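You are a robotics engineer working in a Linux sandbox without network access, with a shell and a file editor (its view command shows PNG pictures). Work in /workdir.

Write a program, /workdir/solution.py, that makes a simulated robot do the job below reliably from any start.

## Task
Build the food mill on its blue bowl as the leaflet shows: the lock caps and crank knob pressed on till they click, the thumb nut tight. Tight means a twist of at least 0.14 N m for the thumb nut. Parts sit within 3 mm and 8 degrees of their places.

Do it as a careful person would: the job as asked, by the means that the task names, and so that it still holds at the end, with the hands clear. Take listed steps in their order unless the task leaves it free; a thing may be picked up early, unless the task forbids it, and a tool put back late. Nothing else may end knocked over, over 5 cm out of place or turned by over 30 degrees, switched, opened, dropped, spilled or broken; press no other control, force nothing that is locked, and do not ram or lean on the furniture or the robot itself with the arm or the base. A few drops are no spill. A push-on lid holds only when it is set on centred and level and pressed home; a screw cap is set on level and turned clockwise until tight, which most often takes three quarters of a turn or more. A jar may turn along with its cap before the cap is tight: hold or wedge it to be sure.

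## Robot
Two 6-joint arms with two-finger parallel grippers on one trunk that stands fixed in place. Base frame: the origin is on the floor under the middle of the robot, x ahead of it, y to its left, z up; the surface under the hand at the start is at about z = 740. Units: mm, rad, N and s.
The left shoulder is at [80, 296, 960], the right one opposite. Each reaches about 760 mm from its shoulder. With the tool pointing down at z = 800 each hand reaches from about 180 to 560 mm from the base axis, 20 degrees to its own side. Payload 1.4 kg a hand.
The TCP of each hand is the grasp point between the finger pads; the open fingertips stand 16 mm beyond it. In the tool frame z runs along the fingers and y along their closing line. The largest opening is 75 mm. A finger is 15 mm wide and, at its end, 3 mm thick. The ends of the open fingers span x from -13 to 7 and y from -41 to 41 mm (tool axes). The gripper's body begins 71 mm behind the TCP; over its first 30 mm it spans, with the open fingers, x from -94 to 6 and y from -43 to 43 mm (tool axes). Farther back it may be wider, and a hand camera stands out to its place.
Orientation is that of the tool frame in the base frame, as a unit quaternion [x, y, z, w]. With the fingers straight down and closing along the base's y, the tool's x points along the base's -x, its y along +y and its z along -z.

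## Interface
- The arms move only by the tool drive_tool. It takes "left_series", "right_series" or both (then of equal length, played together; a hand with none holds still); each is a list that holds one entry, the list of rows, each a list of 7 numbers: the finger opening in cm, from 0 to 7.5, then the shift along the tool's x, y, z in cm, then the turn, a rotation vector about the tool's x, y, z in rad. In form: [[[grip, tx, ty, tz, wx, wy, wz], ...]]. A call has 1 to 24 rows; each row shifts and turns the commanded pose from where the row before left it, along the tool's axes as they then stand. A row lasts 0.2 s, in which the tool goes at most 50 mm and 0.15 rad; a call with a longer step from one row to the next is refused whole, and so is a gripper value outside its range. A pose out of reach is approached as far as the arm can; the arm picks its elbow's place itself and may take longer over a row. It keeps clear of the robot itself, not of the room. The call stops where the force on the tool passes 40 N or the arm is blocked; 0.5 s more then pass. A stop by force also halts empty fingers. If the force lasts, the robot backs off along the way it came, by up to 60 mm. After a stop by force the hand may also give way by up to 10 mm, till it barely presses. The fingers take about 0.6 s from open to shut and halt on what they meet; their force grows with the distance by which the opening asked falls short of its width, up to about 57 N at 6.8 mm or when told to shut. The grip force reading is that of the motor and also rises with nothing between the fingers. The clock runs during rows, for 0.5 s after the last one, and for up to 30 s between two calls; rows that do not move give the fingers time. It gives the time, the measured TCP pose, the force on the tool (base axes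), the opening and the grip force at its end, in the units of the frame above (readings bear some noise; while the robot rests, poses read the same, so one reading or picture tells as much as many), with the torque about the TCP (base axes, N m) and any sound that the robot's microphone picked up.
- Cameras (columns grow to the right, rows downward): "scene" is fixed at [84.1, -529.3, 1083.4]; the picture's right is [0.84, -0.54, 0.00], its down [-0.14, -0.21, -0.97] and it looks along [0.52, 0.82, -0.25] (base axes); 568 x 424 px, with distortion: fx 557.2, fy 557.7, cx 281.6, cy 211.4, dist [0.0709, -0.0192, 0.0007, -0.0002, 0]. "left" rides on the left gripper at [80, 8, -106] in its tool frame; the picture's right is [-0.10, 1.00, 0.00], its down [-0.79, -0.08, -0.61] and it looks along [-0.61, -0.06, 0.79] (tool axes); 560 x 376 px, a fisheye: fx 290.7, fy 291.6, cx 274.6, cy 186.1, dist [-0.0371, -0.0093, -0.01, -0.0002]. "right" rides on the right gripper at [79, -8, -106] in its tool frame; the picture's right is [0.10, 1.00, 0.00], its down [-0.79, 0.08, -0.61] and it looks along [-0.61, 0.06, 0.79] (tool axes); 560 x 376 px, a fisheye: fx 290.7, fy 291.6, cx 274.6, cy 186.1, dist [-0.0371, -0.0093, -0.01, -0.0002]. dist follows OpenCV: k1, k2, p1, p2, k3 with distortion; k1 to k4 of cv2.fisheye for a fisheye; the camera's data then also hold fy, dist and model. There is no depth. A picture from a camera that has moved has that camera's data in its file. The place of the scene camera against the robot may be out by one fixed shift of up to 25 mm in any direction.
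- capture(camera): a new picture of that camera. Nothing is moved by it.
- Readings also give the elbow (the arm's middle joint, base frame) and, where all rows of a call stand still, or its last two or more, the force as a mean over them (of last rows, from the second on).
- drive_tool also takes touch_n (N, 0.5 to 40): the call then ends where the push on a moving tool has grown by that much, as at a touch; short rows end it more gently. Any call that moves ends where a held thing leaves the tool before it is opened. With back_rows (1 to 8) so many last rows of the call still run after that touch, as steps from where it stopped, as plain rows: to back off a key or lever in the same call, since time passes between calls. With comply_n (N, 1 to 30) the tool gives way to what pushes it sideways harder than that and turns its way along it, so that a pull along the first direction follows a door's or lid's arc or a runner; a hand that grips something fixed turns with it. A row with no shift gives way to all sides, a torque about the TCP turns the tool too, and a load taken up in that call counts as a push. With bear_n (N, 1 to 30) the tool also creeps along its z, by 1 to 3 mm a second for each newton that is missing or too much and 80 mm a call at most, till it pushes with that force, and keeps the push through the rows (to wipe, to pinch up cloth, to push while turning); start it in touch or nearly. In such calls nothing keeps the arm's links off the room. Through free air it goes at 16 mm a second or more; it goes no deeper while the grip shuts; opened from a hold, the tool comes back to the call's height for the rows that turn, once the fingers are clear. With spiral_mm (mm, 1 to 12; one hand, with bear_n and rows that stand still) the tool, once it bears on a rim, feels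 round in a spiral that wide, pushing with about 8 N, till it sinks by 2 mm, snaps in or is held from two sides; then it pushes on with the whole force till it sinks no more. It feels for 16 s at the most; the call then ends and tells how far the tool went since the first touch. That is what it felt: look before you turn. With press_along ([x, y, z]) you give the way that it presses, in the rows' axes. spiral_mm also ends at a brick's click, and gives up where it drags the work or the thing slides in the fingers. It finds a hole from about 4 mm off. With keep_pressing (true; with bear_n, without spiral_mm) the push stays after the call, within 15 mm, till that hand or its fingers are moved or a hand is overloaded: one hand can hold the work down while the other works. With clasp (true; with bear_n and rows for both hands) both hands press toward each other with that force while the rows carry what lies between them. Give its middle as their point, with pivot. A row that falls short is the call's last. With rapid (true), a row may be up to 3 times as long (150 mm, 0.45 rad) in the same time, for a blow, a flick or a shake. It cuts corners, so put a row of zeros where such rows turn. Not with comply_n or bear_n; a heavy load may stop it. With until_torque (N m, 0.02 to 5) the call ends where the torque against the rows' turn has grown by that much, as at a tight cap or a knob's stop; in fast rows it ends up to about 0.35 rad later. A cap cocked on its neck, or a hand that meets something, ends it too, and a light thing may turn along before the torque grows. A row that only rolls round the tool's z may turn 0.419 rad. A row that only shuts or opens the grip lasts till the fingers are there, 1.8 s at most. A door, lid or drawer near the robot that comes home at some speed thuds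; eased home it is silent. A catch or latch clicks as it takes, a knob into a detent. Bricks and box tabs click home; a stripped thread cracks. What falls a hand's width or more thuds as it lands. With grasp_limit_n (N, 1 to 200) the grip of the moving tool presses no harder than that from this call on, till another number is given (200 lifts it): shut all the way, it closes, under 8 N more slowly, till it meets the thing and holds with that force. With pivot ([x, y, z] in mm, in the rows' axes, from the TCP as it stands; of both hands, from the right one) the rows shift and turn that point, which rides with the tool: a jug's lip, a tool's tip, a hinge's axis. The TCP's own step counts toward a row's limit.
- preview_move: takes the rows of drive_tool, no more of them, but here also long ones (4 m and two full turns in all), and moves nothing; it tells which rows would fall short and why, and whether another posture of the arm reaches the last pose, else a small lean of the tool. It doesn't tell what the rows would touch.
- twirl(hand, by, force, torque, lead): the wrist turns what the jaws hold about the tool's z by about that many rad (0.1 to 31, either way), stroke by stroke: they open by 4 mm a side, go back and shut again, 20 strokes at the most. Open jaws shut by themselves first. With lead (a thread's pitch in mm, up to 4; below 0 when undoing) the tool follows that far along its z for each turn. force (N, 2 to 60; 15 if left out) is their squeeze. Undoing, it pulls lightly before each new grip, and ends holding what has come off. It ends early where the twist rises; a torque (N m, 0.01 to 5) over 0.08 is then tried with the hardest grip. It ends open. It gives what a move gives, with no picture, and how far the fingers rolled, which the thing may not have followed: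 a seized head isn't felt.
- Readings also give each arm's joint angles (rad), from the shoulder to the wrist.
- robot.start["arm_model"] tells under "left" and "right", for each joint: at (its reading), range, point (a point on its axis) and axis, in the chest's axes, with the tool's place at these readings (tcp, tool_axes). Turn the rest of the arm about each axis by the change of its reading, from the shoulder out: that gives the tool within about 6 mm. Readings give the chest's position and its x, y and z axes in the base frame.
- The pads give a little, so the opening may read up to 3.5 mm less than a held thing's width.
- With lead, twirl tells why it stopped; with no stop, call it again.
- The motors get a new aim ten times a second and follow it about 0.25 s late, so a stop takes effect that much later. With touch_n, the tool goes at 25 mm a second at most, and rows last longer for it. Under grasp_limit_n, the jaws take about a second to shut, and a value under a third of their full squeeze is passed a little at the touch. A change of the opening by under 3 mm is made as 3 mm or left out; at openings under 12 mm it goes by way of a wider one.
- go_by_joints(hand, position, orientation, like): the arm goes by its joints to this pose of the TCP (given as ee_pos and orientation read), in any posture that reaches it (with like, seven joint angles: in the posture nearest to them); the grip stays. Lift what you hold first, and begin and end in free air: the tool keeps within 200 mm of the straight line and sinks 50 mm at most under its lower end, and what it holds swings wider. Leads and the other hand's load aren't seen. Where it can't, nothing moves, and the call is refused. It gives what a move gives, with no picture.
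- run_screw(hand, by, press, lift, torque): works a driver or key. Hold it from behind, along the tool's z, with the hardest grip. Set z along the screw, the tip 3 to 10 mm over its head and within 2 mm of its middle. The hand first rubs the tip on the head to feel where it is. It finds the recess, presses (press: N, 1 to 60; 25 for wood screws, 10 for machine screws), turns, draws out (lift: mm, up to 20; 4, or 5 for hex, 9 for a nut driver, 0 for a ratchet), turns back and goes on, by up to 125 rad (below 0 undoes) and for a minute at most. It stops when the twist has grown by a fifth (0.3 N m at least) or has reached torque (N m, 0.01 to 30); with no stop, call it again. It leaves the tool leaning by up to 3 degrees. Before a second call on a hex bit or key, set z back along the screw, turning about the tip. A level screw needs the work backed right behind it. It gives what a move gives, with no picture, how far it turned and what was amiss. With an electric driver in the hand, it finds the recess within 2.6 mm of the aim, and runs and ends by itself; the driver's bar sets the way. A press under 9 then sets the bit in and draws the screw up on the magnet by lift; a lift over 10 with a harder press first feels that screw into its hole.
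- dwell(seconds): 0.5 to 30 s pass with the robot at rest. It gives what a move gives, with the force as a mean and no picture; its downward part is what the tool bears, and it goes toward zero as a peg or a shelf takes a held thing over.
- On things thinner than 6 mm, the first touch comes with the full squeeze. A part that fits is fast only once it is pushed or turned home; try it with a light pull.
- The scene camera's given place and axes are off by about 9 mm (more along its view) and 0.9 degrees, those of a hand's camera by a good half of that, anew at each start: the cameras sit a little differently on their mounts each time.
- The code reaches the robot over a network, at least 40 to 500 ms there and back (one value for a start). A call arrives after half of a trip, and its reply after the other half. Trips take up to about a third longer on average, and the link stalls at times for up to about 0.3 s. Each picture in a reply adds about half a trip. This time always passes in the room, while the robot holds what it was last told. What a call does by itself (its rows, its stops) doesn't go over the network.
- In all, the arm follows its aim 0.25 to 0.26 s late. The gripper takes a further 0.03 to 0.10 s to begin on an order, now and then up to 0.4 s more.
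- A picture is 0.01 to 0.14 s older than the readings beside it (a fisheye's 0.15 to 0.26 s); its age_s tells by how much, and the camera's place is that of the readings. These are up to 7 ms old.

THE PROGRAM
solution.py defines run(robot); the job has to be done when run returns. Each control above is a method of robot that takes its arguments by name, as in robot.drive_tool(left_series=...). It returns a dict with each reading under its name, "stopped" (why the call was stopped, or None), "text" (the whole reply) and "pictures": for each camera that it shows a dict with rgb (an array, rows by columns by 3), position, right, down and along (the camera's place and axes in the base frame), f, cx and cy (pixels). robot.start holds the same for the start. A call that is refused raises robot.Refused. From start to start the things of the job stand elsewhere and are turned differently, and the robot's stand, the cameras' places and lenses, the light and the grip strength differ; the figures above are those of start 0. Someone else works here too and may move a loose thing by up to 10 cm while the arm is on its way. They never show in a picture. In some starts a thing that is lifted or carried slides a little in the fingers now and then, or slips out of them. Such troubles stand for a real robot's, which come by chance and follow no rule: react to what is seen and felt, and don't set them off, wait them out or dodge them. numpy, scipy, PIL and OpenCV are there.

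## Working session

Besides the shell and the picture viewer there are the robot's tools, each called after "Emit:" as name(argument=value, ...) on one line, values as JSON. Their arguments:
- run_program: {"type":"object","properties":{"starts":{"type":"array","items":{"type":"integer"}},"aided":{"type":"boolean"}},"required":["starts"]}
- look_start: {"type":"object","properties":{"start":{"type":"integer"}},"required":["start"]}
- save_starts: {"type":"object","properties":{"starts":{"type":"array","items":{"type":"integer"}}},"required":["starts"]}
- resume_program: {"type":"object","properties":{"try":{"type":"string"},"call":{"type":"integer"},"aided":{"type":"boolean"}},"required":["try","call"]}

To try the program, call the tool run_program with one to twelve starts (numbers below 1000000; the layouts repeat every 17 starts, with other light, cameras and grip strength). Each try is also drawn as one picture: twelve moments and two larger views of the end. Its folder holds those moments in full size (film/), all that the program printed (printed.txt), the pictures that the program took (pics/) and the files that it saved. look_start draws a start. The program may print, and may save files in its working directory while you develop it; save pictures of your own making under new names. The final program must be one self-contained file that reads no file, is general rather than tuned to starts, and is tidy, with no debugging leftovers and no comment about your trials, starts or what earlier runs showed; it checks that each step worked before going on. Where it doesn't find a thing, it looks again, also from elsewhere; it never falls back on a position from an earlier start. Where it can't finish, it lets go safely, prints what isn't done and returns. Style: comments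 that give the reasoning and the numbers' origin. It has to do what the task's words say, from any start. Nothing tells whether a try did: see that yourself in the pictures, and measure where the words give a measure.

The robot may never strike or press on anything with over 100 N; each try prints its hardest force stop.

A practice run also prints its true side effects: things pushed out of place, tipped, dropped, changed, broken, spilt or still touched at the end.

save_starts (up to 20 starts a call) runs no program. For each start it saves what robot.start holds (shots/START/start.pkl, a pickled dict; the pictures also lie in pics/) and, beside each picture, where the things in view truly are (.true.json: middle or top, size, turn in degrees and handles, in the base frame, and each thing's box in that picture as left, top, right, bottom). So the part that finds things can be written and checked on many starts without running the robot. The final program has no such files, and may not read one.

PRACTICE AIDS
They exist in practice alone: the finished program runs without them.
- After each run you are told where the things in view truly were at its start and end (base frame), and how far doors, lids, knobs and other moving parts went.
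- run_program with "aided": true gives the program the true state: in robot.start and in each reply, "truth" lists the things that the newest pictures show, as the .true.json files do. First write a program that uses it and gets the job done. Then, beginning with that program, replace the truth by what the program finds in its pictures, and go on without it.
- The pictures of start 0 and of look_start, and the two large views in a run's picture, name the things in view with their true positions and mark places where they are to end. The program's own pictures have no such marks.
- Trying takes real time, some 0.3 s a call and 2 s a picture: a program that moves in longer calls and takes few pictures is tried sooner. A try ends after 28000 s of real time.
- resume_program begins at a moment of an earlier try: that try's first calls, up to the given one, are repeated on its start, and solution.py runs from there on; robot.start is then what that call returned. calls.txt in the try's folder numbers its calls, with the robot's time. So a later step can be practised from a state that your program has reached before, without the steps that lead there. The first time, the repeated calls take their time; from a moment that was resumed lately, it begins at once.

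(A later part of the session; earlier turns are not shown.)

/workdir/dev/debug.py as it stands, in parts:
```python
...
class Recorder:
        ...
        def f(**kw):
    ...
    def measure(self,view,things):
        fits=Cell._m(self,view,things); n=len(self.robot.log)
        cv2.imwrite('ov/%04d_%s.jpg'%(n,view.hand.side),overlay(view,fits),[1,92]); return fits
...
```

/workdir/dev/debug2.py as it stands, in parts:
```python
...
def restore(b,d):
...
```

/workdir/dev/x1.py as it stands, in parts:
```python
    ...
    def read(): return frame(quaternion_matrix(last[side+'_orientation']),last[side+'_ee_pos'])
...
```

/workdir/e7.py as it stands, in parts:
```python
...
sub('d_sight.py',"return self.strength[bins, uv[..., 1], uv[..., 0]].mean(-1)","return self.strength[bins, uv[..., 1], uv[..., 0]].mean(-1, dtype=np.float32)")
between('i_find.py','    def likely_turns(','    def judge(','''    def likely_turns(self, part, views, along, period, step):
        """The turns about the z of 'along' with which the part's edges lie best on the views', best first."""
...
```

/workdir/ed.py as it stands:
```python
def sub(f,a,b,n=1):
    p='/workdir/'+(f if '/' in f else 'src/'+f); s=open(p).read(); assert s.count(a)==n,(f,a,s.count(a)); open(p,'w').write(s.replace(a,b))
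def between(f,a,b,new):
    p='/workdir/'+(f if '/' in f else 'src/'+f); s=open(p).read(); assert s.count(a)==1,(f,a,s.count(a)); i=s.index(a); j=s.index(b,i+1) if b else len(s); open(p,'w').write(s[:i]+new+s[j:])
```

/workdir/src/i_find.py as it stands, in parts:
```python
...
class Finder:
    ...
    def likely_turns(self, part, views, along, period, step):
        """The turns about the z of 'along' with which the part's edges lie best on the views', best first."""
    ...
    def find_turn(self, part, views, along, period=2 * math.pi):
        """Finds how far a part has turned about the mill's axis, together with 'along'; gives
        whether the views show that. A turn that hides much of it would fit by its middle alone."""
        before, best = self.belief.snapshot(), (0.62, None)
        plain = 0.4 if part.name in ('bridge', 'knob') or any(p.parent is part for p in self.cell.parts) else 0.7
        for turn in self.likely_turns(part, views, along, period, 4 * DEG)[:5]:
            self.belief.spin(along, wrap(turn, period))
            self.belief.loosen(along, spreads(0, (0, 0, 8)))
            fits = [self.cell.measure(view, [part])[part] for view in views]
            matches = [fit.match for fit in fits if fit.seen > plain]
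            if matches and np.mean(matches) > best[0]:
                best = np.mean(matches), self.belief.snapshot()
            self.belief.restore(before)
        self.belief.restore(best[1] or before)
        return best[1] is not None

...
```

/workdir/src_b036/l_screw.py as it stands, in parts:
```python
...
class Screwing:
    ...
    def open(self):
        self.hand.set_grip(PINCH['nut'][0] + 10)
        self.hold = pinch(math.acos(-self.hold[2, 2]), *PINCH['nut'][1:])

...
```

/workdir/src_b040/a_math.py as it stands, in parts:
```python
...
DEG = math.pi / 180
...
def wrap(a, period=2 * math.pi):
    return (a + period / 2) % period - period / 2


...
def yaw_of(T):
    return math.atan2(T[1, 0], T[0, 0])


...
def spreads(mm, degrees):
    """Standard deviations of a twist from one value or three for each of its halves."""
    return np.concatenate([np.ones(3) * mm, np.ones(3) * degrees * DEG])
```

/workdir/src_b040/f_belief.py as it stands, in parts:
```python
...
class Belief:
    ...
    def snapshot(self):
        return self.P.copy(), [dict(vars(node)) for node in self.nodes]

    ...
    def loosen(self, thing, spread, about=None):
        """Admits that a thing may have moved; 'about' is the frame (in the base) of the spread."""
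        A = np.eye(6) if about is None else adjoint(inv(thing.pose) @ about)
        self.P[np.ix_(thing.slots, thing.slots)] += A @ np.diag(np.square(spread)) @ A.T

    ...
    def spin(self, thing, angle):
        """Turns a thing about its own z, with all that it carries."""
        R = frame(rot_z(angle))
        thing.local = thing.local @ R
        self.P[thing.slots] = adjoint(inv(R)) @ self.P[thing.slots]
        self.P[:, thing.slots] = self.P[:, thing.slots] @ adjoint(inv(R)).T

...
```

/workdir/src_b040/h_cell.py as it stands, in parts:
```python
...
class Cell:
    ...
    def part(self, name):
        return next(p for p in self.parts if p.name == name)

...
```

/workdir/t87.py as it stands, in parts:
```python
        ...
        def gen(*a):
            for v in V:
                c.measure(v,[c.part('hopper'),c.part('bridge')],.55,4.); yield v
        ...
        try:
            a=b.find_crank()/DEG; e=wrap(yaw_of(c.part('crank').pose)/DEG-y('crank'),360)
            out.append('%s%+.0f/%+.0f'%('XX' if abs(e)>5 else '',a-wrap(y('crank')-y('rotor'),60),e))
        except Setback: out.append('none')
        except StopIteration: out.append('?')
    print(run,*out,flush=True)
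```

```bash
cd /workdir; python - <<'EOF'
s=open('t87.py').read()
i=s.index("        try:\n            a=b.find_crank"); j=s.index("    print(run")
s=s[:i]+"""        list(gen()); sn=b.belief.snapshot(); br,hp=c.part('bridge'),c.part('hopper'); S=[]
        for t in b.finder.likely_turns(br,V,hp,math.pi,4*DEG)[:5]:
            b.belief.spin(hp,wrap(t,math.pi)); b.belief.loosen(hp,spreads(0,(0,0,8))); F=[c.measure(v,[br])[br] for v in V]
            m=[f.match for f in F if f.seen>.4]; S.append((abs(wrap(yaw_of(hp.pose)/DEG-y('hopper'),180))<4,np.mean(m) if m else 0)); b.belief.restore(sn)
        out.append('%.2f/%.2f'%(max([m for g,m in S if g],default=0),max([m for g,m in S if not g],default=0))); break
"""+s[j:]
open('t90.py','w').write(s)
EOF
L=($(ls runs | grep -E '^(037|040|041)_start')); (timeout 570 python t90.py ${L[@]:0:22} > s0.txt 2>&1 &  timeout 570 python t90.py ${L[@]:22} > s1.txt 2>&1; wait); cat s0.txt s1.txt | cut -c1-150 | sed 's/_start/:/' | tr '\n' ' '
```

```text
037:58 0.79/0.26 037:59 0.74/0.19 037:60 0.78/0.32 037:62 0.67/0.34 037:63 0.79/0.29 037:65 0.71/0.37 037:67 0.80/0.43 037:68 0.80/0.20 037:69 0.69/0.42 040:71 0.79/0.35 040:73 0.77/0.22 040:74 0.75/0.35 040:75 0.80/0.30 040:76 0.77/0.35 040:77 0.75/0.35 040:78 0.66/0.25 040:79 0.71/0.34 040:80 0.78/0.24 040:81 0.76/0.40 041:82 0.78/0.32 041:83 0.82/0.32 041:85 0.82/0.24 041:86 0.75/0.38 041:88 0.76/0.34 041:89 0.74/0.36 041:90 0.74/0.34 041:91 0.71/0.34 041:93 0.72/0.33 
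```

```bash
cd /workdir; python - <<'EOF'
from ed import *
sub('i_find.py',"""        before, best = self.belief.snapshot(), (0.62, None)
        plain =""","""        # Under the crank and caps the bridge fits by 0.6 or more, and at a wrong turn by 0.45 at most.
        before, best = self.belief.snapshot(), (0.53 if part.name == 'bridge' else 0.62, None)
        plain =""")
EOF
./mk.sh full; cp -r src src_b041; timeout 300 python mock2.py 041_start85 041_start88 2>&1 | tail -4 | cut -c1-200; rm -rf runs/028_*/pics runs/03*/pics runs/040*/pics
```

```text
  File "/workdir/src/k_build.py", line 262, in centre_crank
    raise Setback(f'the crank stays {askew / DEG:.0f} degrees askew on the shaft')
lib.Setback: the crank stays 12 degrees askew on the shaft
041_start88 L3 52s 2662 hop30 disR50 dis22 rotR45 rot28 spr22 col28 briR22 bri22 cap40 cap40 cra22 nut22 swing -70 70 p14 kno35 kno30 kno22 kno22 kno22 kno22 FAILED knob Setback('the crank stays 12 de
```

Emit:
run_program(starts=[94,95,96,97,98,99,100,101,102,103,104,105], aided=true)

```text
start 94: the program ran to its end; ended at 1896 s after 1610 calls; force stops 0; side effects: none; picture: runs/043_start94/film.png
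truly, at the start (base frame, mm): mill bowl middle [490.0, 76.0, 771.0], turned -91.0 degrees; mill hopper middle [518.0, 280.0, 786.0], turned -79.0 degrees; sieve disc middle [587.0, -210.0, 754.0], turned 17.0 degrees; mill rotor middle [350.0, -18.0, 790.0], turned 109.0 degrees; rotor spring middle [518.0, -112.0, 750.0], turned 147.0 degrees; spring collar middle [265.0, 171.0, 745.0], turned 112.0 degrees; mill bridge middle [334.0, -214.0, 745.0], turned 8.0 degrees; mill crank middle [355.0, 346.0, 753.0], turned -139.0 degrees; lock cap middle [338.0, 244.0, 748.0], turned 1.0 degrees; lock cap middle [394.0, -130.0, 748.0], turned -56.0 degrees; thumb nut middle [239.0, -22.0, 751.0], turned 36.0 degrees; crank knob middle [296.0, 93.0, 751.0], turned -89.0 degrees; annatto tin middle [373.0, -343.0, 764.0], turned -91.0 degrees; red tin lid middle [288.0, -341.0, 746.0], turned -91.0 degrees; thyme tin middle [372.0, -423.0, 764.0], turned -91.0 degrees; orange tin lid middle [287.0, -421.0, 746.0], turned -91.0 degrees
truly, at the end (base frame, mm): mill bowl middle [489.0, 77.0, 771.0], turned -92.0 degrees; mill hopper middle [489.0, 77.0, 830.0], turned -47.0 degrees; sieve disc middle [490.0, 77.0, 801.0], turned 52.0 degrees; mill rotor middle [490.0, 77.0, 840.0], turned -145.0 degrees; mill bridge middle [490.0, 77.0, 860.0], turned -47.0 degrees; mill crank middle [470.0, 63.0, 881.0], turned -146.0 degrees; lock cap middle [539.0, 23.0, 873.0], turned -17.0 degrees; lock cap middle [439.0, 130.0, 873.0], turned -25.0 degrees; thumb nut middle [490.0, 77.0, 890.0], turned 169.0 degrees; crank knob middle [450.0, 50.0, 890.0], turned 148.0 degrees; thyme tin middle [372.0, -423.0, 764.0], turned -91.0 degrees; orange tin lid middle [287.0, -421.0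, 746.0], turned -91.0 degrees; annatto tin middle [373.0, -343.0, 764.0], turned -91.0 degrees; red tin lid middle [288.0, -341.0, 746.0], turned -91.0 degrees; chili tin middle [371.0, -503.0, 764.0], turned -91.0 degrees; green tin lid middle [286.0, -501.0, 746.0], turned -91.0 degrees
Setback: the left arm was stopped: stopped in row 7 (left hand): the held thing left the tool; the commanded pose is now the measured one.
The food mill is built.

start 95: the program ran to its end; ended at 1596 s after 1477 calls; force stops 0; side effects: none; picture: runs/043_start95/film.png
truly, at the start (base frame, mm): mill bowl middle [464.0, 70.0, 771.0], turned -103.0 degrees; mill hopper middle [518.0, 302.0, 786.0], turned -120.0 degrees; sieve disc middle [607.0, -200.0, 754.0], turned -70.0 degrees; mill rotor middle [528.0, -111.0, 790.0], turned -60.0 degrees; rotor spring middle [421.0, -125.0, 750.0], turned -20.0 degrees; spring collar middle [285.0, 304.0, 745.0], turned 160.0 degrees; mill bridge middle [356.0, -190.0, 745.0], turned -28.0 degrees; mill crank middle [343.0, 289.0, 753.0], turned -139.0 degrees; lock cap middle [302.0, 202.0, 748.0], turned 140.0 degrees; lock cap middle [308.0, 29.0, 748.0], turned 40.0 degrees; thumb nut middle [267.0, 1.0, 751.0], turned -179.0 degrees; crank knob middle [358.0, 225.0, 751.0], turned 55.0 degrees; red tin lid middle [288.0, -341.0, 746.0], turned -91.0 degrees; annatto tin middle [373.0, -343.0, 764.0], turned -91.0 degrees; orange tin lid middle [287.0, -421.0, 746.0], turned -91.0 degrees; thyme tin middle [372.0, -423.0, 764.0], turned -91.0 degrees
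truly, at the end (base frame, mm): mill bowl middle [464.0, 69.0, 771.0], turned -104.0 degrees; mill hopper middle [465.0, 68.0, 830.0], turned 149.0 degrees; sieve disc middle [465.0, 67.0, 801.0], turned -48.0 degrees; mill rotor middle [465.0, 67.0, 840.0], turned 38.0 degrees; rotor spring middle [465.0, 67.0, 834.0], turned 104.0 degrees; spring collar middle [465.0, 67.0, 849.0], turned -176.0 degrees; mill bridge middle [465.0, 67.0, 860.0], turned -31.0 degrees; mill crank middle [446.0, 53.0, 881.0], turned -143.0 degrees; lock cap middle [527.0, 30.0, 873.0], turned 154.0 degrees; lock cap middle [402.0, 106.0, 873.0], turned 53.0 degrees; thumb nut middle [465.0, 67.0, 890.0], turned -44.0 degrees; crank knob middle [426.0, 38.0, 890.0], turned 161.0 degrees; thyme tin middle [372.0, -423.0, 764.0], turned -91.0 degrees; orange tin lid middle [287.0, -421.0, 746.0], turned -91.0 degrees; annatto tin middle [373.0, -343.0, 764.0], turned -91.0 degrees; red tin lid middle [288.0, -341.0, 746.0], turned -91.0 degrees
The food mill is built.

start 96: the program ran to its end; ended at 1489 s after 1464 calls; force stops 0; side effects: none; picture: runs/043_start96/film.png
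truly, at the start (base frame, mm): mill bowl middle [538.0, 151.0, 771.0], turned -89.0 degrees; mill hopper middle [585.0, 353.0, 786.0], turned -72.0 degrees; sieve disc middle [640.0, -144.0, 754.0], turned -39.0 degrees; mill rotor middle [603.0, 1.0, 790.0], turned -54.0 degrees; rotor spring middle [452.0, 257.0, 750.0], turned -30.0 degrees; spring collar middle [327.0, 281.0, 745.0], turned -25.0 degrees; mill bridge middle [474.0, -70.0, 745.0], turned 26.0 degrees; mill crank middle [415.0, 304.0, 753.0], turned 59.0 degrees; lock cap middle [389.0, 241.0, 748.0], turned -160.0 degrees; lock cap middle [322.0, 121.0, 748.0], turned -25.0 degrees; thumb nut middle [397.0, 115.0, 751.0], turned 94.0 degrees; crank knob middle [337.0, 66.0, 751.0], turned -65.0 degrees; red tin lid middle [359.0, -271.0, 746.0], turned -91.0 degrees; annatto tin middle [444.0, -272.0, 764.0], turned -91.0 degrees; orange tin lid middle [358.0, -351.0, 746.0], turned -91.0 degrees; thyme tin middle [443.0, -352.0, 764.0], turned -91.0 degrees
truly, at the end (base frame, mm): mill bowl middle [537.0, 150.0, 771.0], turned -90.0 degrees; mill hopper middle [537.0, 151.0, 830.0], turned -40.0 degrees; sieve disc middle [537.0, 151.0, 801.0], turned -5.0 degrees; mill rotor middle [538.0, 151.0, 840.0], turned 153.0 degrees; mill bridge middle [537.0, 150.0, 860.0], turned -40.0 degrees; mill crank middle [517.0, 139.0, 881.0], turned -149.0 degrees; lock cap middle [593.0, 104.0, 873.0], turned -172.0 degrees; lock cap middle [481.0, 197.0, 873.0], turned 2.0 degrees; thumb nut middle [538.0, 151.0, 890.0], turned -12.0 degrees; crank knob middle [496.0, 126.0, 890.0], turned 149.0 degrees; green tin lid middle [356.0, -431.0, 746.0], turned -91.0 degrees; orange tin lid middle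 [358.0, -351.0, 746.0], turned -91.0 degrees; chili tin middle [441.0, -432.0, 764.0], turned -91.0 degrees; thyme tin middle [443.0, -352.0, 764.0], turned -91.0 degrees; red tin lid middle [359.0, -271.0, 746.0], turned -91.0 degrees; annatto tin middle [444.0, -272.0, 764.0], turned -91.0 degrees
Setback: the crank sits 2.6 mm high and leans by 10 degrees.
The food mill is built.

start 97: the program ran to its end; ended at 1767 s after 1478 calls; force stops 0; side effects: none; picture: runs/043_start97/film.png
truly, at the start (base frame, mm): mill bowl middle [560.0, 146.0, 771.0], turned -91.0 degrees; mill hopper middle [549.0, 383.0, 786.0], turned -131.0 degrees; sieve disc middle [657.0, -167.0, 754.0], turned -37.0 degrees; mill rotor middle [376.0, 51.0, 790.0], turned 71.0 degrees; rotor spring middle [465.0, 242.0, 750.0], turned 162.0 degrees; spring collar middle [435.0, 287.0, 745.0], turned -84.0 degrees; mill bridge middle [513.0, -104.0, 745.0], turned -141.0 degrees; mill crank middle [346.0, 402.0, 753.0], turned -108.0 degrees; lock cap middle [412.0, 214.0, 748.0], turned -113.0 degrees; lock cap middle [588.0, 1.0, 748.0], turned -108.0 degrees; thumb nut middle [522.0, 18.0, 751.0], turned 35.0 degrees; crank knob middle [346.0, 324.0, 751.0], turned -122.0 degrees; red tin lid middle [359.0, -271.0, 746.0], turned -91.0 degrees; annatto tin middle [444.0, -272.0, 764.0], turned -91.0 degrees; orange tin lid middle [358.0, -351.0, 746.0], turned -91.0 degrees; thyme tin middle [443.0, -352.0, 764.0], turned -91.0 degrees
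truly, at the end (base frame, mm): mill bowl middle [562.0, 146.0, 771.0], turned -92.0 degrees; mill hopper middle [561.0, 147.0, 830.0], turned 174.0 degrees; sieve disc middle [560.0, 148.0, 801.0], turned 10.0 degrees; mill rotor middle [560.0, 147.0, 840.0], turned 62.0 degrees; mill bridge middle [560.0, 147.0, 860.0], turned -6.0 degrees; mill crank middle [547.0, 167.0, 881.0], turned 122.0 degrees; lock cap middle [488.0, 154.0, 873.0], turned -115.0 degrees; lock cap middle [633.0, 139.0, 873.0], turned -99.0 degrees; thumb nut middle [560.0, 147.0, 890.0], turned 16.0 degrees; crank knob middle [534.0, 188.0, 890.0], turned -179.0 degrees; green tin lid middle [356.0, -431.0, 746.0], turned -91.0 degrees; orange tin lid middle [358.0, -351.0, 746.0], turned -91.0 degrees; chili tin middle [441.0, -432.0, 764.0], turned -91.0 degrees; thyme tin middle [443.0, -352.0, 764.0], turned -91.0 degrees; red tin lid middle [359.0, -271.0, 746.0], turned -91.0 degrees; annatto tin middle [444.0, -272.0, 764.0], turned -91.0 degrees
Setback: the spring sits -6.7 mm high and leans by 1 degrees.
The food mill is built.

start 98: the program ran to its end; ended at 1568 s after 1414 calls; force stops 0; side effects: none; picture: runs/043_start98/film.png
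truly, at the start (base frame, mm): mill bowl middle [552.0, 141.0, 771.0], turned -104.0 degrees; mill hopper middle [590.0, 355.0, 786.0], turned -76.0 degrees; sieve disc middle [639.0, -139.0, 754.0], turned 37.0 degrees; mill rotor middle [593.0, -14.0, 790.0], turned -54.0 degrees; rotor spring middle [351.0, -168.0, 750.0], turned 94.0 degrees; spring collar middle [332.0, 415.0, 745.0], turned 42.0 degrees; mill bridge middle [478.0, -90.0, 745.0], turned -169.0 degrees; mill crank middle [403.0, 421.0, 753.0], turned 160.0 degrees; lock cap middle [366.0, 293.0, 748.0], turned 57.0 degrees; lock cap middle [386.0, 73.0, 748.0], turned 105.0 degrees; thumb nut middle [404.0, 211.0, 751.0], turned 48.0 degrees; crank knob middle [349.0, 107.0, 751.0], turned 68.0 degrees; red tin lid middle [359.0, -271.0, 746.0], turned -91.0 degrees; annatto tin middle [444.0, -272.0, 764.0], turned -91.0 degrees; orange tin lid middle [358.0, -351.0, 746.0], turned -91.0 degrees; thyme tin middle [443.0, -352.0, 764.0], turned -91.0 degrees
truly, at the end (base frame, mm): mill bowl middle [554.0, 140.0, 771.0], turned -104.0 degrees; mill hopper middle [553.0, 141.0, 830.0], turned -33.0 degrees; sieve disc middle [554.0, 141.0, 801.0], turned 82.0 degrees; mill rotor middle [553.0, 141.0, 840.0], turned 46.0 degrees; mill bridge middle [554.0, 141.0, 860.0], turned 147.0 degrees; mill crank middle [536.0, 125.0, 881.0], turned -139.0 degrees; lock cap middle [615.0, 102.0, 873.0], turned 40.0 degrees; lock cap middle [491.0, 180.0, 873.0], turned 132.0 degrees; thumb nut middle [553.0, 141.0, 890.0], turned 145.0 degrees; crank knob middle [517.0, 109.0, 890.0], turned 158.0 degrees; green tin lid middle [356.0, -431.0, 746.0], turned -91.0 degrees; orange tin lid middle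 [358.0, -351.0, 746.0], turned -91.0 degrees; chili tin middle [441.0, -432.0, 764.0], turned -91.0 degrees; thyme tin middle [443.0, -352.0, 764.0], turned -91.0 degrees; red tin lid middle [359.0, -271.0, 746.0], turned -91.0 degrees; annatto tin middle [444.0, -272.0, 764.0], turned -91.0 degrees
The food mill is built.

start 99: the program ran to its end; ended at 1705 s after 1619 calls; force stops 0; side effects: none; picture: runs/043_start99/film.png
truly, at the start (base frame, mm): mill bowl middle [514.0, 123.0, 771.0], turned -111.0 degrees; mill hopper middle [554.0, 319.0, 786.0], turned -75.0 degrees; sieve disc middle [642.0, -178.0, 754.0], turned 57.0 degrees; mill rotor middle [539.0, -51.0, 790.0], turned -51.0 degrees; rotor spring middle [385.0, 60.0, 750.0], turned -27.0 degrees; spring collar middle [295.0, 62.0, 745.0], turned -55.0 degrees; mill bridge middle [415.0, -156.0, 745.0], turned 93.0 degrees; mill crank middle [350.0, 153.0, 753.0], turned -4.0 degrees; lock cap middle [433.0, -44.0, 748.0], turned 73.0 degrees; lock cap middle [463.0, -251.0, 748.0], turned -43.0 degrees; thumb nut middle [440.0, 237.0, 751.0], turned -65.0 degrees; crank knob middle [299.0, 276.0, 751.0], turned 119.0 degrees; annatto tin middle [409.0, -307.0, 764.0], turned -91.0 degrees; red tin lid middle [324.0, -306.0, 746.0], turned -91.0 degrees; thyme tin middle [407.0, -387.0, 764.0], turned -91.0 degrees; orange tin lid middle [322.0, -386.0, 746.0], turned -91.0 degrees
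truly, at the end (base frame, mm): mill bowl middle [515.0, 122.0, 771.0], turned -110.0 degrees; mill hopper middle [516.0, 121.0, 830.0], turned -35.0 degrees; sieve disc middle [517.0, 121.0, 801.0], turned 125.0 degrees; mill rotor middle [517.0, 121.0, 840.0], turned -152.0 degrees; rotor spring middle [517.0, 121.0, 834.0], turned -122.0 degrees; spring collar middle [517.0, 121.0, 849.0], turned -152.0 degrees; mill bridge middle [517.0, 121.0, 860.0], turned 145.0 degrees; mill crank middle [496.0, 110.0, 881.0], turned -153.0 degrees; lock cap middle [576.0, 80.0, 875.0], turned -1.0 degrees; lock cap middle [456.0, 163.0, 873.0], turned 10.0 degrees; thumb nut middle [517.0, 121.0, 890.0], turned 151.0 degrees; crank knob middle [474.0, 99.0, 890.0], turned 155.0 degrees; orange tin lid middle [322.0, -386.0, 746.0], turned -91.0 degrees; green tin lid middle [321.0, -466.0, 746.0], turned -91.0 degrees; thyme tin middle [407.0, -387.0, 764.0], turned -91.0 degrees; chili tin middle [406.0, -467.0, 764.0], turned -91.0 degrees
Setback: the left arm was stopped: stopped in row 8 (left hand): the held thing left the tool; the commanded pose is now the measured one.
The food mill is built.

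start 100: the program ran to its end; ended at 1392 s after 1385 calls; force stops 0; side effects: none; picture: runs/043_start100/film.png
truly, at the start (base frame, mm): mill bowl middle [481.0, 92.0, 771.0], turned -96.0 degrees; mill hopper middle [573.0, 342.0, 786.0], turned 44.0 degrees; sieve disc middle [317.0, -215.0, 754.0], turned 116.0 degrees; mill rotor middle [550.0, -85.0, 790.0], turned -43.0 degrees; rotor spring middle [387.0, -29.0, 750.0], turned 116.0 degrees; spring collar middle [296.0, 334.0, 745.0], turned -30.0 degrees; mill bridge middle [485.0, -134.0, 745.0], turned -35.0 degrees; mill crank middle [399.0, 300.0, 753.0], turned 122.0 degrees; lock cap middle [290.0, 17.0, 748.0], turned 168.0 degrees; lock cap middle [283.0, 124.0, 748.0], turned 7.0 degrees; thumb nut middle [244.0, -102.0, 751.0], turned 38.0 degrees; crank knob middle [331.0, -71.0, 751.0], turned -13.0 degrees; annatto tin middle [373.0, -343.0, 764.0], turned -91.0 degrees; red tin lid middle [288.0, -341.0, 746.0], turned -91.0 degrees; thyme tin middle [372.0, -423.0, 764.0], turned -91.0 degrees; orange tin lid middle [287.0, -421.0, 746.0], turned -91.0 degrees
truly, at the end (base frame, mm): mill bowl middle [481.0, 92.0, 771.0], turned -97.0 degrees; mill hopper middle [480.0, 93.0, 830.0], turned -9.0 degrees; sieve disc middle [479.0, 92.0, 801.0], turned 155.0 degrees; mill rotor middle [479.0, 92.0, 840.0], turned -73.0 degrees; rotor spring middle [479.0, 92.0, 834.0], turned 101.0 degrees; mill bridge middle [479.0, 93.0, 860.0], turned -9.0 degrees; mill crank middle [472.0, 115.0, 881.0], turned 106.0 degrees; lock cap middle [407.0, 104.0, 873.0], turned -167.0 degrees; lock cap middle [552.0, 81.0, 873.0], turned 30.0 degrees; thumb nut middle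 [479.0, 92.0, 890.0], turned 62.0 degrees; crank knob middle [465.0, 138.0, 890.0], turned 165.0 degrees; thyme tin middle [372.0, -423.0, 764.0], turned -91.0 degrees; orange tin lid middle [287.0, -421.0, 746.0], turned -91.0 degrees; annatto tin middle [373.0, -343.0, 764.0], turned -91.0 degrees; red tin lid middle [288.0, -341.0, 746.0], turned -91.0 degrees; chili tin middle [371.0, -503.0, 764.0], turned -91.0 degrees
The food mill is built.

start 101: the program ran to its end; ended at 1347 s after 1263 calls; force stops 0; side effects: none; picture: runs/043_start101/film.png
truly, at the start (base frame, mm): mill bowl middle [515.0, 191.0, 771.0], turned -112.0 degrees; mill hopper middle [461.0, 423.0, 786.0], turned -58.0 degrees; sieve disc middle [449.0, -2.0, 754.0], turned 161.0 degrees; mill rotor middle [584.0, 15.0, 790.0], turned -47.0 degrees; rotor spring middle [340.0, 28.0, 750.0], turned -4.0 degrees; spring collar middle [348.0, 214.0, 745.0], turned -105.0 degrees; mill bridge middle [329.0, -112.0, 745.0], turned -147.0 degrees; mill crank middle [371.0, 128.0, 753.0], turned 162.0 degrees; lock cap middle [360.0, 64.0, 748.0], turned -82.0 degrees; lock cap middle [311.0, -3.0, 748.0], turned -27.0 degrees; thumb nut middle [561.0, -130.0, 751.0], turned 154.0 degrees; crank knob middle [325.0, 279.0, 751.0], turned 156.0 degrees; green tin lid middle [321.0, -395.0, 746.0], turned -91.0 degrees; chili tin middle [406.0, -397.0, 764.0], turned -91.0 degrees; orange tin lid middle [322.0, -315.0, 746.0], turned -91.0 degrees; spacer tube middle [318.0, -615.0, 765.0], turned -91.0 degrees
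truly, at the end (base frame, mm): mill bowl middle [514.0, 191.0, 771.0], turned -114.0 degrees; mill hopper middle [514.0, 190.0, 830.0], turned -36.0 degrees; sieve disc middle [515.0, 191.0, 801.0], turned 176.0 degrees; mill rotor middle [515.0, 191.0, 840.0], turned -74.0 degrees; mill bridge middle [515.0, 191.0, 860.0], turned 144.0 degrees; mill crank middle [508.0, 213.0, 881.0], turned 107.0 degrees; lock cap middle [455.0, 233.0, 873.0], turned -44.0 degrees; lock cap middle [574.0, 148.0, 875.0], turned -4.0 degrees; thumb nut middle [515.0, 191.0, 890.0], turned 148.0 degrees; crank knob middle [501.0, 237.0, 890.0], turned 150.0 degrees; green tin lid middle [321.0, -395.0, 746.0], turned -91.0 degrees; chili tin middle [406.0, -397.0, 764.0], turned -91.0 degrees; orange tin lid middle [322.0, -315.0, 746.0], turned -91.0 degrees; thyme tin middle [407.0, -317.0, 764.0], turned -91.0 degrees; red tin lid middle [324.0, -235.0, 746.0], turned -91.0 degrees; annatto tin middle [409.0, -237.0, 764.0], turned -91.0 degrees
The food mill is built.

start 102: the program ran to its end; ended at 1554 s after 1389 calls; force stops 0; side effects: none; picture: runs/043_start102/film.png
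truly, at the start (base frame, mm): mill bowl middle [525.0, 252.0, 771.0], turned -91.0 degrees; mill hopper middle [553.0, 457.0, 786.0], turned -79.0 degrees; sieve disc middle [614.0, -77.0, 754.0], turned -123.0 degrees; mill rotor middle [570.0, 109.0, 790.0], turned -51.0 degrees; rotor spring middle [348.0, 418.0, 750.0], turned 7.0 degrees; spring collar middle [342.0, 238.0, 745.0], turned -31.0 degrees; mill bridge middle [449.0, -15.0, 745.0], turned 49.0 degrees; mill crank middle [382.0, 536.0, 753.0], turned 162.0 degrees; lock cap middle [413.0, 93.0, 748.0], turned 126.0 degrees; lock cap middle [384.0, 294.0, 748.0], turned 119.0 degrees; thumb nut middle [409.0, 190.0, 751.0], turned 179.0 degrees; crank knob middle [300.0, 105.0, 751.0], turned -149.0 degrees; red tin lid middle [324.0, -165.0, 746.0], turned -91.0 degrees; annatto tin middle [409.0, -166.0, 764.0], turned -91.0 degrees; orange tin lid middle [322.0, -245.0, 746.0], turned -91.0 degrees; thyme tin middle [407.0, -246.0, 764.0], turned -91.0 degrees
truly, at the end (base frame, mm): mill bowl middle [525.0, 253.0, 771.0], turned -92.0 degrees; mill hopper middle [525.0, 252.0, 830.0], turned -167.0 degrees; sieve disc middle [525.0, 253.0, 801.0], turned -51.0 degrees; mill rotor middle [524.0, 252.0, 840.0], turned -66.0 degrees; rotor spring middle [524.0, 252.0, 834.0], turned -61.0 degrees; spring collar middle [524.0, 252.0, 849.0], turned -53.0 degrees; mill bridge middle [525.0, 253.0, 860.0], turned 13.0 degrees; mill crank middle [515.0, 274.0, 881.0], turned 113.0 degrees; lock cap middle [454.0, 236.0, 873.0], turned 145.0 degrees; lock cap middle [596.0, 269.0, 873.0], turned 101.0 degrees; thumb nut middle [524.0, 252.0, 890.0], turned 136.0 degrees; crank knob middle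 [505.0, 296.0, 890.0], turned -169.0 degrees; green tin lid middle [321.0, -325.0, 746.0], turned -91.0 degrees; chili tin middle [406.0, -326.0, 764.0], turned -91.0 degrees; spacer tube middle [318.0, -545.0, 765.0], turned -91.0 degrees; basil tin middle [403.0, -546.0, 766.0], turned -91.0 degrees
The food mill is built.

start 103: the program ran to its end; ended at 1752 s after 1467 calls; force stops 0; side effects: none; picture: runs/043_start103/film.png
truly, at the start (base frame, mm): mill bowl middle [517.0, 151.0, 771.0], turned -95.0 degrees; mill hopper middle [565.0, 402.0, 786.0], turned 151.0 degrees; sieve disc middle [661.0, -114.0, 754.0], turned 120.0 degrees; mill rotor middle [565.0, -28.0, 790.0], turned -34.0 degrees; rotor spring middle [371.0, 309.0, 750.0], turned 60.0 degrees; spring collar middle [420.0, 287.0, 745.0], turned -24.0 degrees; mill bridge middle [427.0, -141.0, 745.0], turned 49.0 degrees; mill crank middle [360.0, 448.0, 753.0], turned -118.0 degrees; lock cap middle [336.0, 255.0, 748.0], turned 20.0 degrees; thumb nut middle [386.0, -106.0, 751.0], turned -135.0 degrees; crank knob middle [358.0, 53.0, 751.0], turned 75.0 degrees; red tin lid middle [359.0, -271.0, 746.0], turned -91.0 degrees; annatto tin middle [444.0, -272.0, 764.0], turned -91.0 degrees; orange tin lid middle [358.0, -351.0, 746.0], turned -91.0 degrees; thyme tin middle [443.0, -352.0, 764.0], turned -91.0 degrees; green tin lid middle [356.0, -431.0, 746.0], turned -91.0 degrees
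truly, at the end (base frame, mm): mill bowl middle [518.0, 150.0, 771.0], turned -96.0 degrees; mill hopper middle [519.0, 150.0, 830.0], turned 146.0 degrees; sieve disc middle [520.0, 150.0, 801.0], turned -138.0 degrees; mill rotor middle [520.0, 149.0, 840.0], turned -63.0 degrees; mill bridge middle [519.0, 150.0, 860.0], turned -34.0 degrees; mill crank middle [509.0, 170.0, 881.0], turned 118.0 degrees; lock cap middle [458.0, 191.0, 873.0], turned 82.0 degrees; lock cap middle [579.0, 108.0, 873.0], turned 15.0 degrees; thumb nut middle [520.0, 149.0, 890.0], turned -131.0 degrees; crank knob middle [497.0, 192.0, 890.0], turned 162.0 degrees; green tin lid middle [356.0, -431.0, 746.0], turned -91.0 degrees; orange tin lid middle [358.0, -351.0, 746.0], turned -91.0 degrees; chili tin middle [441.0, -432.0, 764.0], turned -91.0 degrees; thyme tin middle [443.0, -352.0, 764.0], turned -91.0 degrees; red tin lid middle [359.0, -271.0, 746.0], turned -91.0 degrees; annatto tin middle [444.0, -272.0, 764.0], turned -91.0 degrees
The food mill is built.

start 104: the program ran to its end; ended at 1772 s after 1669 calls; force stops 0; side effects: none; picture: runs/043_start104/film.png
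truly, at the start (base frame, mm): mill bowl middle [560.0, 146.0, 771.0], turned -91.0 degrees; mill hopper middle [589.0, 351.0, 786.0], turned -79.0 degrees; sieve disc middle [653.0, -117.0, 754.0], turned -83.0 degrees; mill rotor middle [598.0, 11.0, 790.0], turned -51.0 degrees; rotor spring middle [368.0, 372.0, 750.0], turned -2.0 degrees; spring collar middle [459.0, 418.0, 745.0], turned -98.0 degrees; mill bridge middle [492.0, -75.0, 745.0], turned -120.0 degrees; mill crank middle [473.0, 244.0, 753.0], turned 38.0 degrees; lock cap middle [326.0, -90.0, 748.0], turned -162.0 degrees; lock cap middle [584.0, -71.0, 748.0], turned -166.0 degrees; thumb nut middle [526.0, -172.0, 751.0], turned -27.0 degrees; crank knob middle [404.0, 297.0, 751.0], turned 10.0 degrees; red tin lid middle [359.0, -271.0, 746.0], turned -91.0 degrees; annatto tin middle [444.0, -272.0, 764.0], turned -91.0 degrees; orange tin lid middle [358.0, -351.0, 746.0], turned -91.0 degrees; thyme tin middle [443.0, -352.0, 764.0], turned -91.0 degrees
truly, at the end (base frame, mm): mill bowl middle [564.0, 147.0, 771.0], turned -93.0 degrees; mill hopper middle [563.0, 147.0, 830.0], turned 176.0 degrees; sieve disc middle [562.0, 148.0, 801.0], turned -17.0 degrees; mill rotor middle [563.0, 148.0, 840.0], turned -110.0 degrees; rotor spring middle [562.0, 147.0, 834.0], turned -134.0 degrees; spring collar middle [562.0, 147.0, 849.0], turned 122.0 degrees; mill bridge middle [562.0, 147.0, 860.0], turned 176.0 degrees; mill crank middle [552.0, 126.0, 881.0], turned -117.0 degrees; lock cap middle [490.0, 152.0, 873.0], turned -119.0 degrees; lock cap middle [635.0, 142.0, 873.0], turned -152.0 degrees; thumb nut middle [563.0, 148.0, 890.0], turned -100.0 degrees; crank knob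 middle [540.0, 104.0, 890.0], turned 156.0 degrees; green tin lid middle [356.0, -431.0, 746.0], turned -91.0 degrees; orange tin lid middle [358.0, -351.0, 746.0], turned -91.0 degrees; chili tin middle [441.0, -432.0, 764.0], turned -91.0 degrees; thyme tin middle [443.0, -352.0, 764.0], turned -91.0 degrees
Setback: a pose is out of the left arm's reach.
While clearing the left hand: a pose is out of the left arm's reach.
Setback: the left arm was stopped: stopped in row 11 (left hand): the held thing left the tool; the commanded pose is now the measured one.
The food mill is built.

start 105: the program ran to its end; ended at 1753 s after 1516 calls; force stops 0; side effects: none; picture: runs/043_start105/film.png
truly, at the start (base frame, mm): mill bowl middle [527.0, 228.0, 771.0], turned 48.0 degrees; mill hopper middle [629.0, 386.0, 786.0], turned -13.0 degrees; sieve disc middle [715.0, -166.0, 754.0], turned -44.0 degrees; mill rotor middle [639.0, -33.0, 790.0], turned -86.0 degrees; rotor spring middle [440.0, 148.0, 750.0], turned 22.0 degrees; spring collar middle [395.0, 298.0, 745.0], turned -112.0 degrees; mill bridge middle [444.0, -101.0, 745.0], turned 52.0 degrees; mill crank middle [435.0, 378.0, 753.0], turned 120.0 degrees; lock cap middle [442.0, -175.0, 748.0], turned -172.0 degrees; lock cap middle [425.0, 200.0, 748.0], turned -131.0 degrees; thumb nut middle [456.0, 59.0, 751.0], turned -114.0 degrees; crank knob middle [536.0, -6.0, 751.0], turned -46.0 degrees; green tin lid middle [427.0, -431.0, 746.0], turned -91.0 degrees; orange tin lid middle [428.0, -351.0, 746.0], turned -91.0 degrees; red tin lid middle [430.0, -271.0, 746.0], turned -91.0 degrees; chili tin middle [512.0, -432.0, 764.0], turned -91.0 degrees
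truly, at the end (base frame, mm): mill bowl middle [528.0, 227.0, 771.0], turned 48.0 degrees; mill hopper middle [530.0, 227.0, 830.0], turned -28.0 degrees; sieve disc middle [531.0, 227.0, 801.0], turned -13.0 degrees; mill rotor middle [531.0, 226.0, 840.0], turned -96.0 degrees; rotor spring middle [531.0, 226.0, 834.0], turned 13.0 degrees; spring collar middle [530.0, 226.0, 849.0], turned 148.0 degrees; mill bridge middle [530.0, 226.0, 860.0], turned 152.0 degrees; mill crank middle [511.0, 239.0, 881.0], turned 145.0 degrees; lock cap middle [594.0, 193.0, 873.0], turned -126.0 degrees; lock cap middle [465.0, 261.0, 873.0], turned -130.0 degrees; thumb nut middle [531.0, 226.0, 890.0], turned -128.0 degrees; crank knob middle [491.0, 253.0, 890.0], turned 176.0 degrees; green tin lid middle [427.0, -431.0, 746.0], turned -91.0 degrees; orange tin lid middle [428.0, -351.0, 746.0], turned -91.0 degrees; red tin lid middle [430.0, -271.0, 746.0], turned -91.0 degrees; chili tin middle [512.0, -432.0, 764.0], turned -91.0 degrees
The food mill is built.
```

```bash
cd /workdir; for s in 99 101; do echo "=== $s"; awk '/== cap/{p=1} /== crank/{p=0} p' runs/043_start$s/trace.txt | grep -vE "hover miss|seen at|CHECKPOINT|  look" | cut -c1-210; grep -n "heard" runs/043_start$s/trace.txt | cut -c1-100; done; grep -h "CHECKPOINT end" runs/043*/trace.txt | cut -d' ' -f6-10 | tr '\n' ';'
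```

```text
=== 99
[451] == cap
[455]  pick left pitch 34 cap est [431.2 -42.4 748.2] y-1 t0.0 z740.0 true [433 -44 748] y73 t0 z740
[466]  picked left open 15.7 slid [ 0.6 -0.8  0.4 -0.5 -0.1 -0. ]
[467]   !! ['heard: thud', 'stopped in row 8 (left hand): the held thing left the tool; the commanded pose is now the measured one']
[467] SETBACK the left arm was stopped: stopped in row 8 (left hand): the held thing left the tool; the commanded pose is now the measured one
[467] WITHDRAW left cap False
[471] WITHDRAW right None False
[475] == cap
[481]  mill hopper est [511.4 126.1 830.2] y144 t0.2 z784.1 true [514 124 830] y-36 t0 z784
[481] SEARCH cap
[491]  find True cap est [387.3  -2.9 748.3] y-5 t90.0 z748.3 true [388  -3 748] y85 t88 z737
[499]  pick left pitch 35 cap est [387.4  -2.8 748.2] y173 t90.0 z748.2 true [388  -3 748] y85 t88 z737
[511]  picked left open 15.9 slid [-3.8  0.1  0.1 -0.1 -0.8  0. ]
[520]  lower cap -> -0.8 at [-0.1  1.  -2. ] F [-0.66 -1.26  5.13]
[523] SEARCH cap
[534]  find True cap est [379.   52.7 748.2] y-0 t0.0 z740.0 true [383  52 748] y-7 t0 z740
[542]  pick left pitch 34 cap est [379.9  52.9 748.2] y-0 t0.0 z740.0 true [383  52 748] y-7 t0 z740
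[553]  picked left open 15.7 slid [ 0.5 -0.5 -0.6 -0.3 -0.1 -0. ]
[592]  lower cap -> -0.5 at [ 4.2 -1.2 -1.7] F [-3.94  1.67  5.45]
[597]  pressed False [[-0.71, -0.43, 14.24], [1.31, -1.34, 18.6], [0.82, -1.63, 21.43], [-0.6, 0.57, 4.02]]
[603]  left cap est [573.1  85.5 874. ] y11 t0.2 z865.8 true [575  80 875] y-3 t0 z866 | hopper est [511.6 126.3 830.2] y146 t0.2 z784.1 true [515 122 830] y-34 t0 z784
[603]  PRESS TOP
[610]   !! ['heard: snap']
[617]  pressed True [[0.45, -0.42, 0.02], [-4.5, 2.08, -0.72], [-4.22, 1.67, -0.64], [1.74, -0.76, 6.61]]
[618] == cap
[623]  pick right pitch 22 cap est [ 464.  -249.3  748.1] y2 t0.0 z739.9 true [ 463 -251  748] y-43 t0 z740
[634]  picked right open 15.7 slid [-1.3  0.1  0.9 -0.1  1.1  0. ]
[641]  lower cap -> 1.4 at [ 0.2 -0.6  0.1] F [-0.73 -0.91  4.69]
[648]  pick left pitch 22 cap est [380.1  59.9 748.2] y45 t0.0 z740.0 true [382  58 748] y0 t0 z740
[658]  picked left open 15.9 slid [ 0.1 -0.7 -0.8  1.7  0.4 -0. ]
[660]  tight way right 0.74
[696]   !! ['heard: snap']
[696]  lower cap -> 1.2 at [ 0.3 -0.6 -1.8] F [-0.52  0.41  9.13]
[697]  pressed True [[0.56, 0.58, 1.07], [-1.3, 0.84, 2.99], [-0.52, 0.41, 9.13], [2.14, -0.66, 5.53]]
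[702]  left cap est [450.9 165.3 873.5] y56 t0.0 z865.3 true [454 163 873] y11 t0 z865 | hopper est [511.4 124.4 830.3] y146 t0.2 z784.2 true [515 122 830] y-34 t0 z784
191:[467]   !! ['heard: thud', 'stopped in row 8 (left hand): the held thing left the tool; the comm
248:[610]   !! ['heard: snap']
286:[696]   !! ['heard: snap']
444:[1205]   !! ['heard: snap']
=== 101
[373] == cap
[377]  pick left pitch 28 cap est [306.7  -2.1 748.2] y0 t0.0 z740.0 true [311  -3 748] y-27 t0 z740
[390]  picked left open 15.7 slid [ 0.7 -0.8  1.1  0.1  0.1 -0. ]
[426]  lower cap -> 0.9 at [ 0.4 -0.5 -0.6] F [ 1.27 -0.12  3.78]
[431]  pressed False [[1.43, -1.5, 13.11], [1.91, -1.01, 17.47], [2.69, -1.97, 20.29], [-3.75, 1.07, -0.04]]
[436]  left cap est [571.2 151.7 874.5] y25 t0.3 z866.3 true [575 150 875] y-3 t0 z866 | hopper est [510.9 193.7 830.4] y145 t0.3 z784.3 true [515 192 830] y-35 t0 z784
[436]  PRESS TOP
[443]   SURPRISE l cap
[445]   !! ['heard: snap']
[450]  pressed True [[3.54, -0.8, 1.74], [2.19, -0.62, 0.25], [4.42, -1.75, 1.28], [-0.47, 0.14, 2.1]]
[451] == cap
[454]  pick left pitch 22 cap est [356.   65.5 748.3] y2 t0.0 z740.1 true [360  64 748] y-82 t0 z740
[465]  picked left open 15.8 slid [ 0.9 -1.   0.1  0.3  0.5 -0. ]
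[487]  lower cap -> 0.9 at [ 1.5  0.2 -0.6] F [ 0.7  -0.64  5.38]
[492]   !! ['heard: snap']
[493]  pressed True [[-3.01, 2.41, 12.95], [-2.58, 2.7, 18.87], [-3.24, 3.74, 21.78], [0.22, -0.75, -2.06]]
[499]  left cap est [451.5 237.1 873.4] y40 t0.5 z865.2 true [454 234 873] y-43 t0 z865 | hopper est [510.9 195.  830.4] y145 t0.3 z784.3 true [514 192 830] y-35 t0 z784
185:[445]   !! ['heard: snap']
205:[492]   !! ['heard: snap']
344:[1006]   !! ['heard: snap']
cpu 76 peak 237 MB;cpu 71 peak 237 MB;cpu 77 peak 216 MB;cpu 81 peak 259 MB;cpu 98 peak 242 MB;cpu 91 peak 241 MB;cpu 116 peak 241 MB;cpu 83 peak 238 MB;cpu 82 peak 240 MB;cpu 82 peak 255 MB;cpu 69 peak 239 MB;cpu 104 peak 241 MB;
```

```bash
cd /workdir; cat lg.py; python lg.py 043_start99 603 618 | cut -c1-230; python lg.py 043_start101 438 451 | cut -c1-230; grep -h -A6 "PRESS TOP" runs/0{36,37,40,41,43}_*/trace.txt | grep -E "PRESS|heard|pressed" | cut -c1-130
```

```text
import pickle,sys,re
L=pickle.load(open(f'/workdir/runs/{sys.argv[1]}/log.pkl','rb'))['log']
a=int(sys.argv[2]); b=int(sys.argv[3]) if len(sys.argv)>3 else None
for i,(n,k,r) in list(enumerate(L))[a:b]:
    if n=='capture': print(i,n,k['camera']); continue
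    side='right' if 'right_series' in k or k.get('hand')=='right' else 'left'
    rows=k.get(side+'_series',[[]])[0]
    extra=[l for l in r['text'].split('\n') if not re.match(r'(left_|right_|chest|clock|left joints|right joints|stops so far)',l)]
    print(i,n,side,len(rows),{x:y for x,y in k.items() if 'series' not in x},r.get('clock'),r.get(side+'_ee_pos'),'F',r.get(side+'_mean force',r.get(side+'_wrist_force')),'o',r.get(side+'_opening'),r.get(side+'_grip_force'),extra or '')
603 drive_tool right 18 {} 785.5 [314.1, -417.6, 929.4] F [0.2, -0.7, -0.4] o 74.8 0.0 
604 drive_tool left 8 {} 788.7 [572.8, 84.3, 924.9] F [-4.77, 1.72, -0.98] o 59.7 0.0 
605 capture left
606 drive_tool left 6 {} 790.7 [570.6, 85.1, 905.8] F [-0.89, 0.11, 0.71] o 59.7 0.0 
607 capture left
608 drive_tool left 4 {} 792.3 [573.3, 83.9, 896.4] F [2.48, -0.83, 0.53] o 59.7 0.2 
609 drive_tool left 1 {'grasp_limit_n': 15} 796.5 [576.7, 82.8, 898.0] F [-1.23, 0.31, -0.14] o 0.0 0.1 ['heard: snap']
610 drive_tool left 1 {} 797.3 [576.7, 82.8, 898.0] F [-3.4, 1.42, -0.94] o 0.0 0.1 
611 drive_tool left 3 {} 798.5 [576.4, 82.9, 898.2] F [4.61, -1.93, 1.88] o 0.0 0.0 
612 drive_tool left 3 {} 799.7 [575.6, 83.5, 898.4] F [5.14, -2.14, 2.11] o 0.0 0.1 
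613 drive_tool left 3 {} 800.9 [574.2, 81.1, 898.3] F [0.45, -0.42, 0.02] o 0.0 0.0 
614 drive_tool left 3 {} 802.1 [568.8, 83.9, 898.9] F [-4.5, 2.08, -0.72] o 0.0 0.0 
615 drive_tool left 3 {} 803.3 [572.2, 83.8, 899.8] F [-4.22, 1.67, -0.64] o 0.0 0.0 
616 drive_tool left 3 {} 804.5 [573.4, 83.7, 896.2] F [1.74, -0.76, 6.61] o 0.0 0.2 
617 drive_tool left 4 {} 805.8 [569.8, 84.4, 931.9] F [-3.38, 1.16, -0.51] o 0.0 0.0 
438 capture left
439 capture left
440 drive_tool left 6 {} 541.1 [572.9, 148.5, 915.9] F [0.95, -0.56, 1.05] o 59.6 0.0 
441 capture left
442 capture left
443 drive_tool left 3 {} 542.7 [572.3, 148.0, 905.5] F [3.57, -1.47, 0.24] o 59.6 0.1 
444 drive_tool left 1 {'grasp_limit_n': 15} 547.1 [575.2, 146.3, 908.9] F [1.39, -0.42, -0.23] o 0.0 0.0 ['heard: snap']
445 drive_tool left 1 {} 547.9 [575.2, 146.3, 908.9] F [3.98, -1.03, 1.12] o 0.0 0.1 
446 drive_tool left 3 {} 549.2 [575.3, 147.1, 908.8] F [3.54, -0.8, 1.74] o 0.0 0.0 
447 drive_tool left 3 {} 550.4 [575.2, 147.3, 909.2] F [2.19, -0.62, 0.25] o 0.0 0.3 
448 drive_tool left 3 {} 551.6 [574.0, 147.9, 909.0] F [4.42, -1.75, 1.28] o 0.0 0.0 
449 drive_tool left 3 {} 552.8 [575.7, 146.5, 908.0] F [-0.47, 0.14, 2.1] o 0.0 0.1 
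450 drive_tool left 4 {} 554.2 [575.9, 147.1, 948.0] F [-4.06, 1.37, -0.8] o 0.0 0.1 
[569]  PRESS TOP
[577]   !! ['heard: snap']
[581]  pressed True [[-1.9, 1.14, -0.62], [2.46, -0.91, 1.88], [2.39, -0.64, 0.44], [-3.26, 0.01, 5.36]]
[689]  PRESS TOP
[701]   !! ['heard: snap']
[702]  pressed True [[-0.22, -0.17, -0.27], [-0.77, 0.52, 10.86], [-5.53, 1.03, 12.88], [1.56, -0.49, 5.62]]
[1320]  PRESS TOP
[1335]   !! ['heard: snap']
[1336]  pressed True [[-3.82, 0.98, 0.31], [-1.53, -0.67, 11.49], [-1.42, -1.41, 17.18], [-3.59, 0.72, 2.69]]
[494]  PRESS TOP
[504]   !! ['heard: snap']
[505]  pressed True [[1.58, -0.68, -0.19], [3.39, -1.57, 0.43], [0.85, -0.2, 12.89], [-4.42, 2.3, 2.52]]
[436]  PRESS TOP
[445]   !! ['heard: snap']
[450]  pressed True [[3.54, -0.8, 1.74], [2.19, -0.62, 0.25], [4.42, -1.75, 1.28], [-0.47, 0.14, 2.1]]
[603]  PRESS TOP
[610]   !! ['heard: snap']
[617]  pressed True [[0.45, -0.42, 0.02], [-4.5, 2.08, -0.72], [-4.22, 1.67, -0.64], [1.74, -0.76, 6.61]]
```

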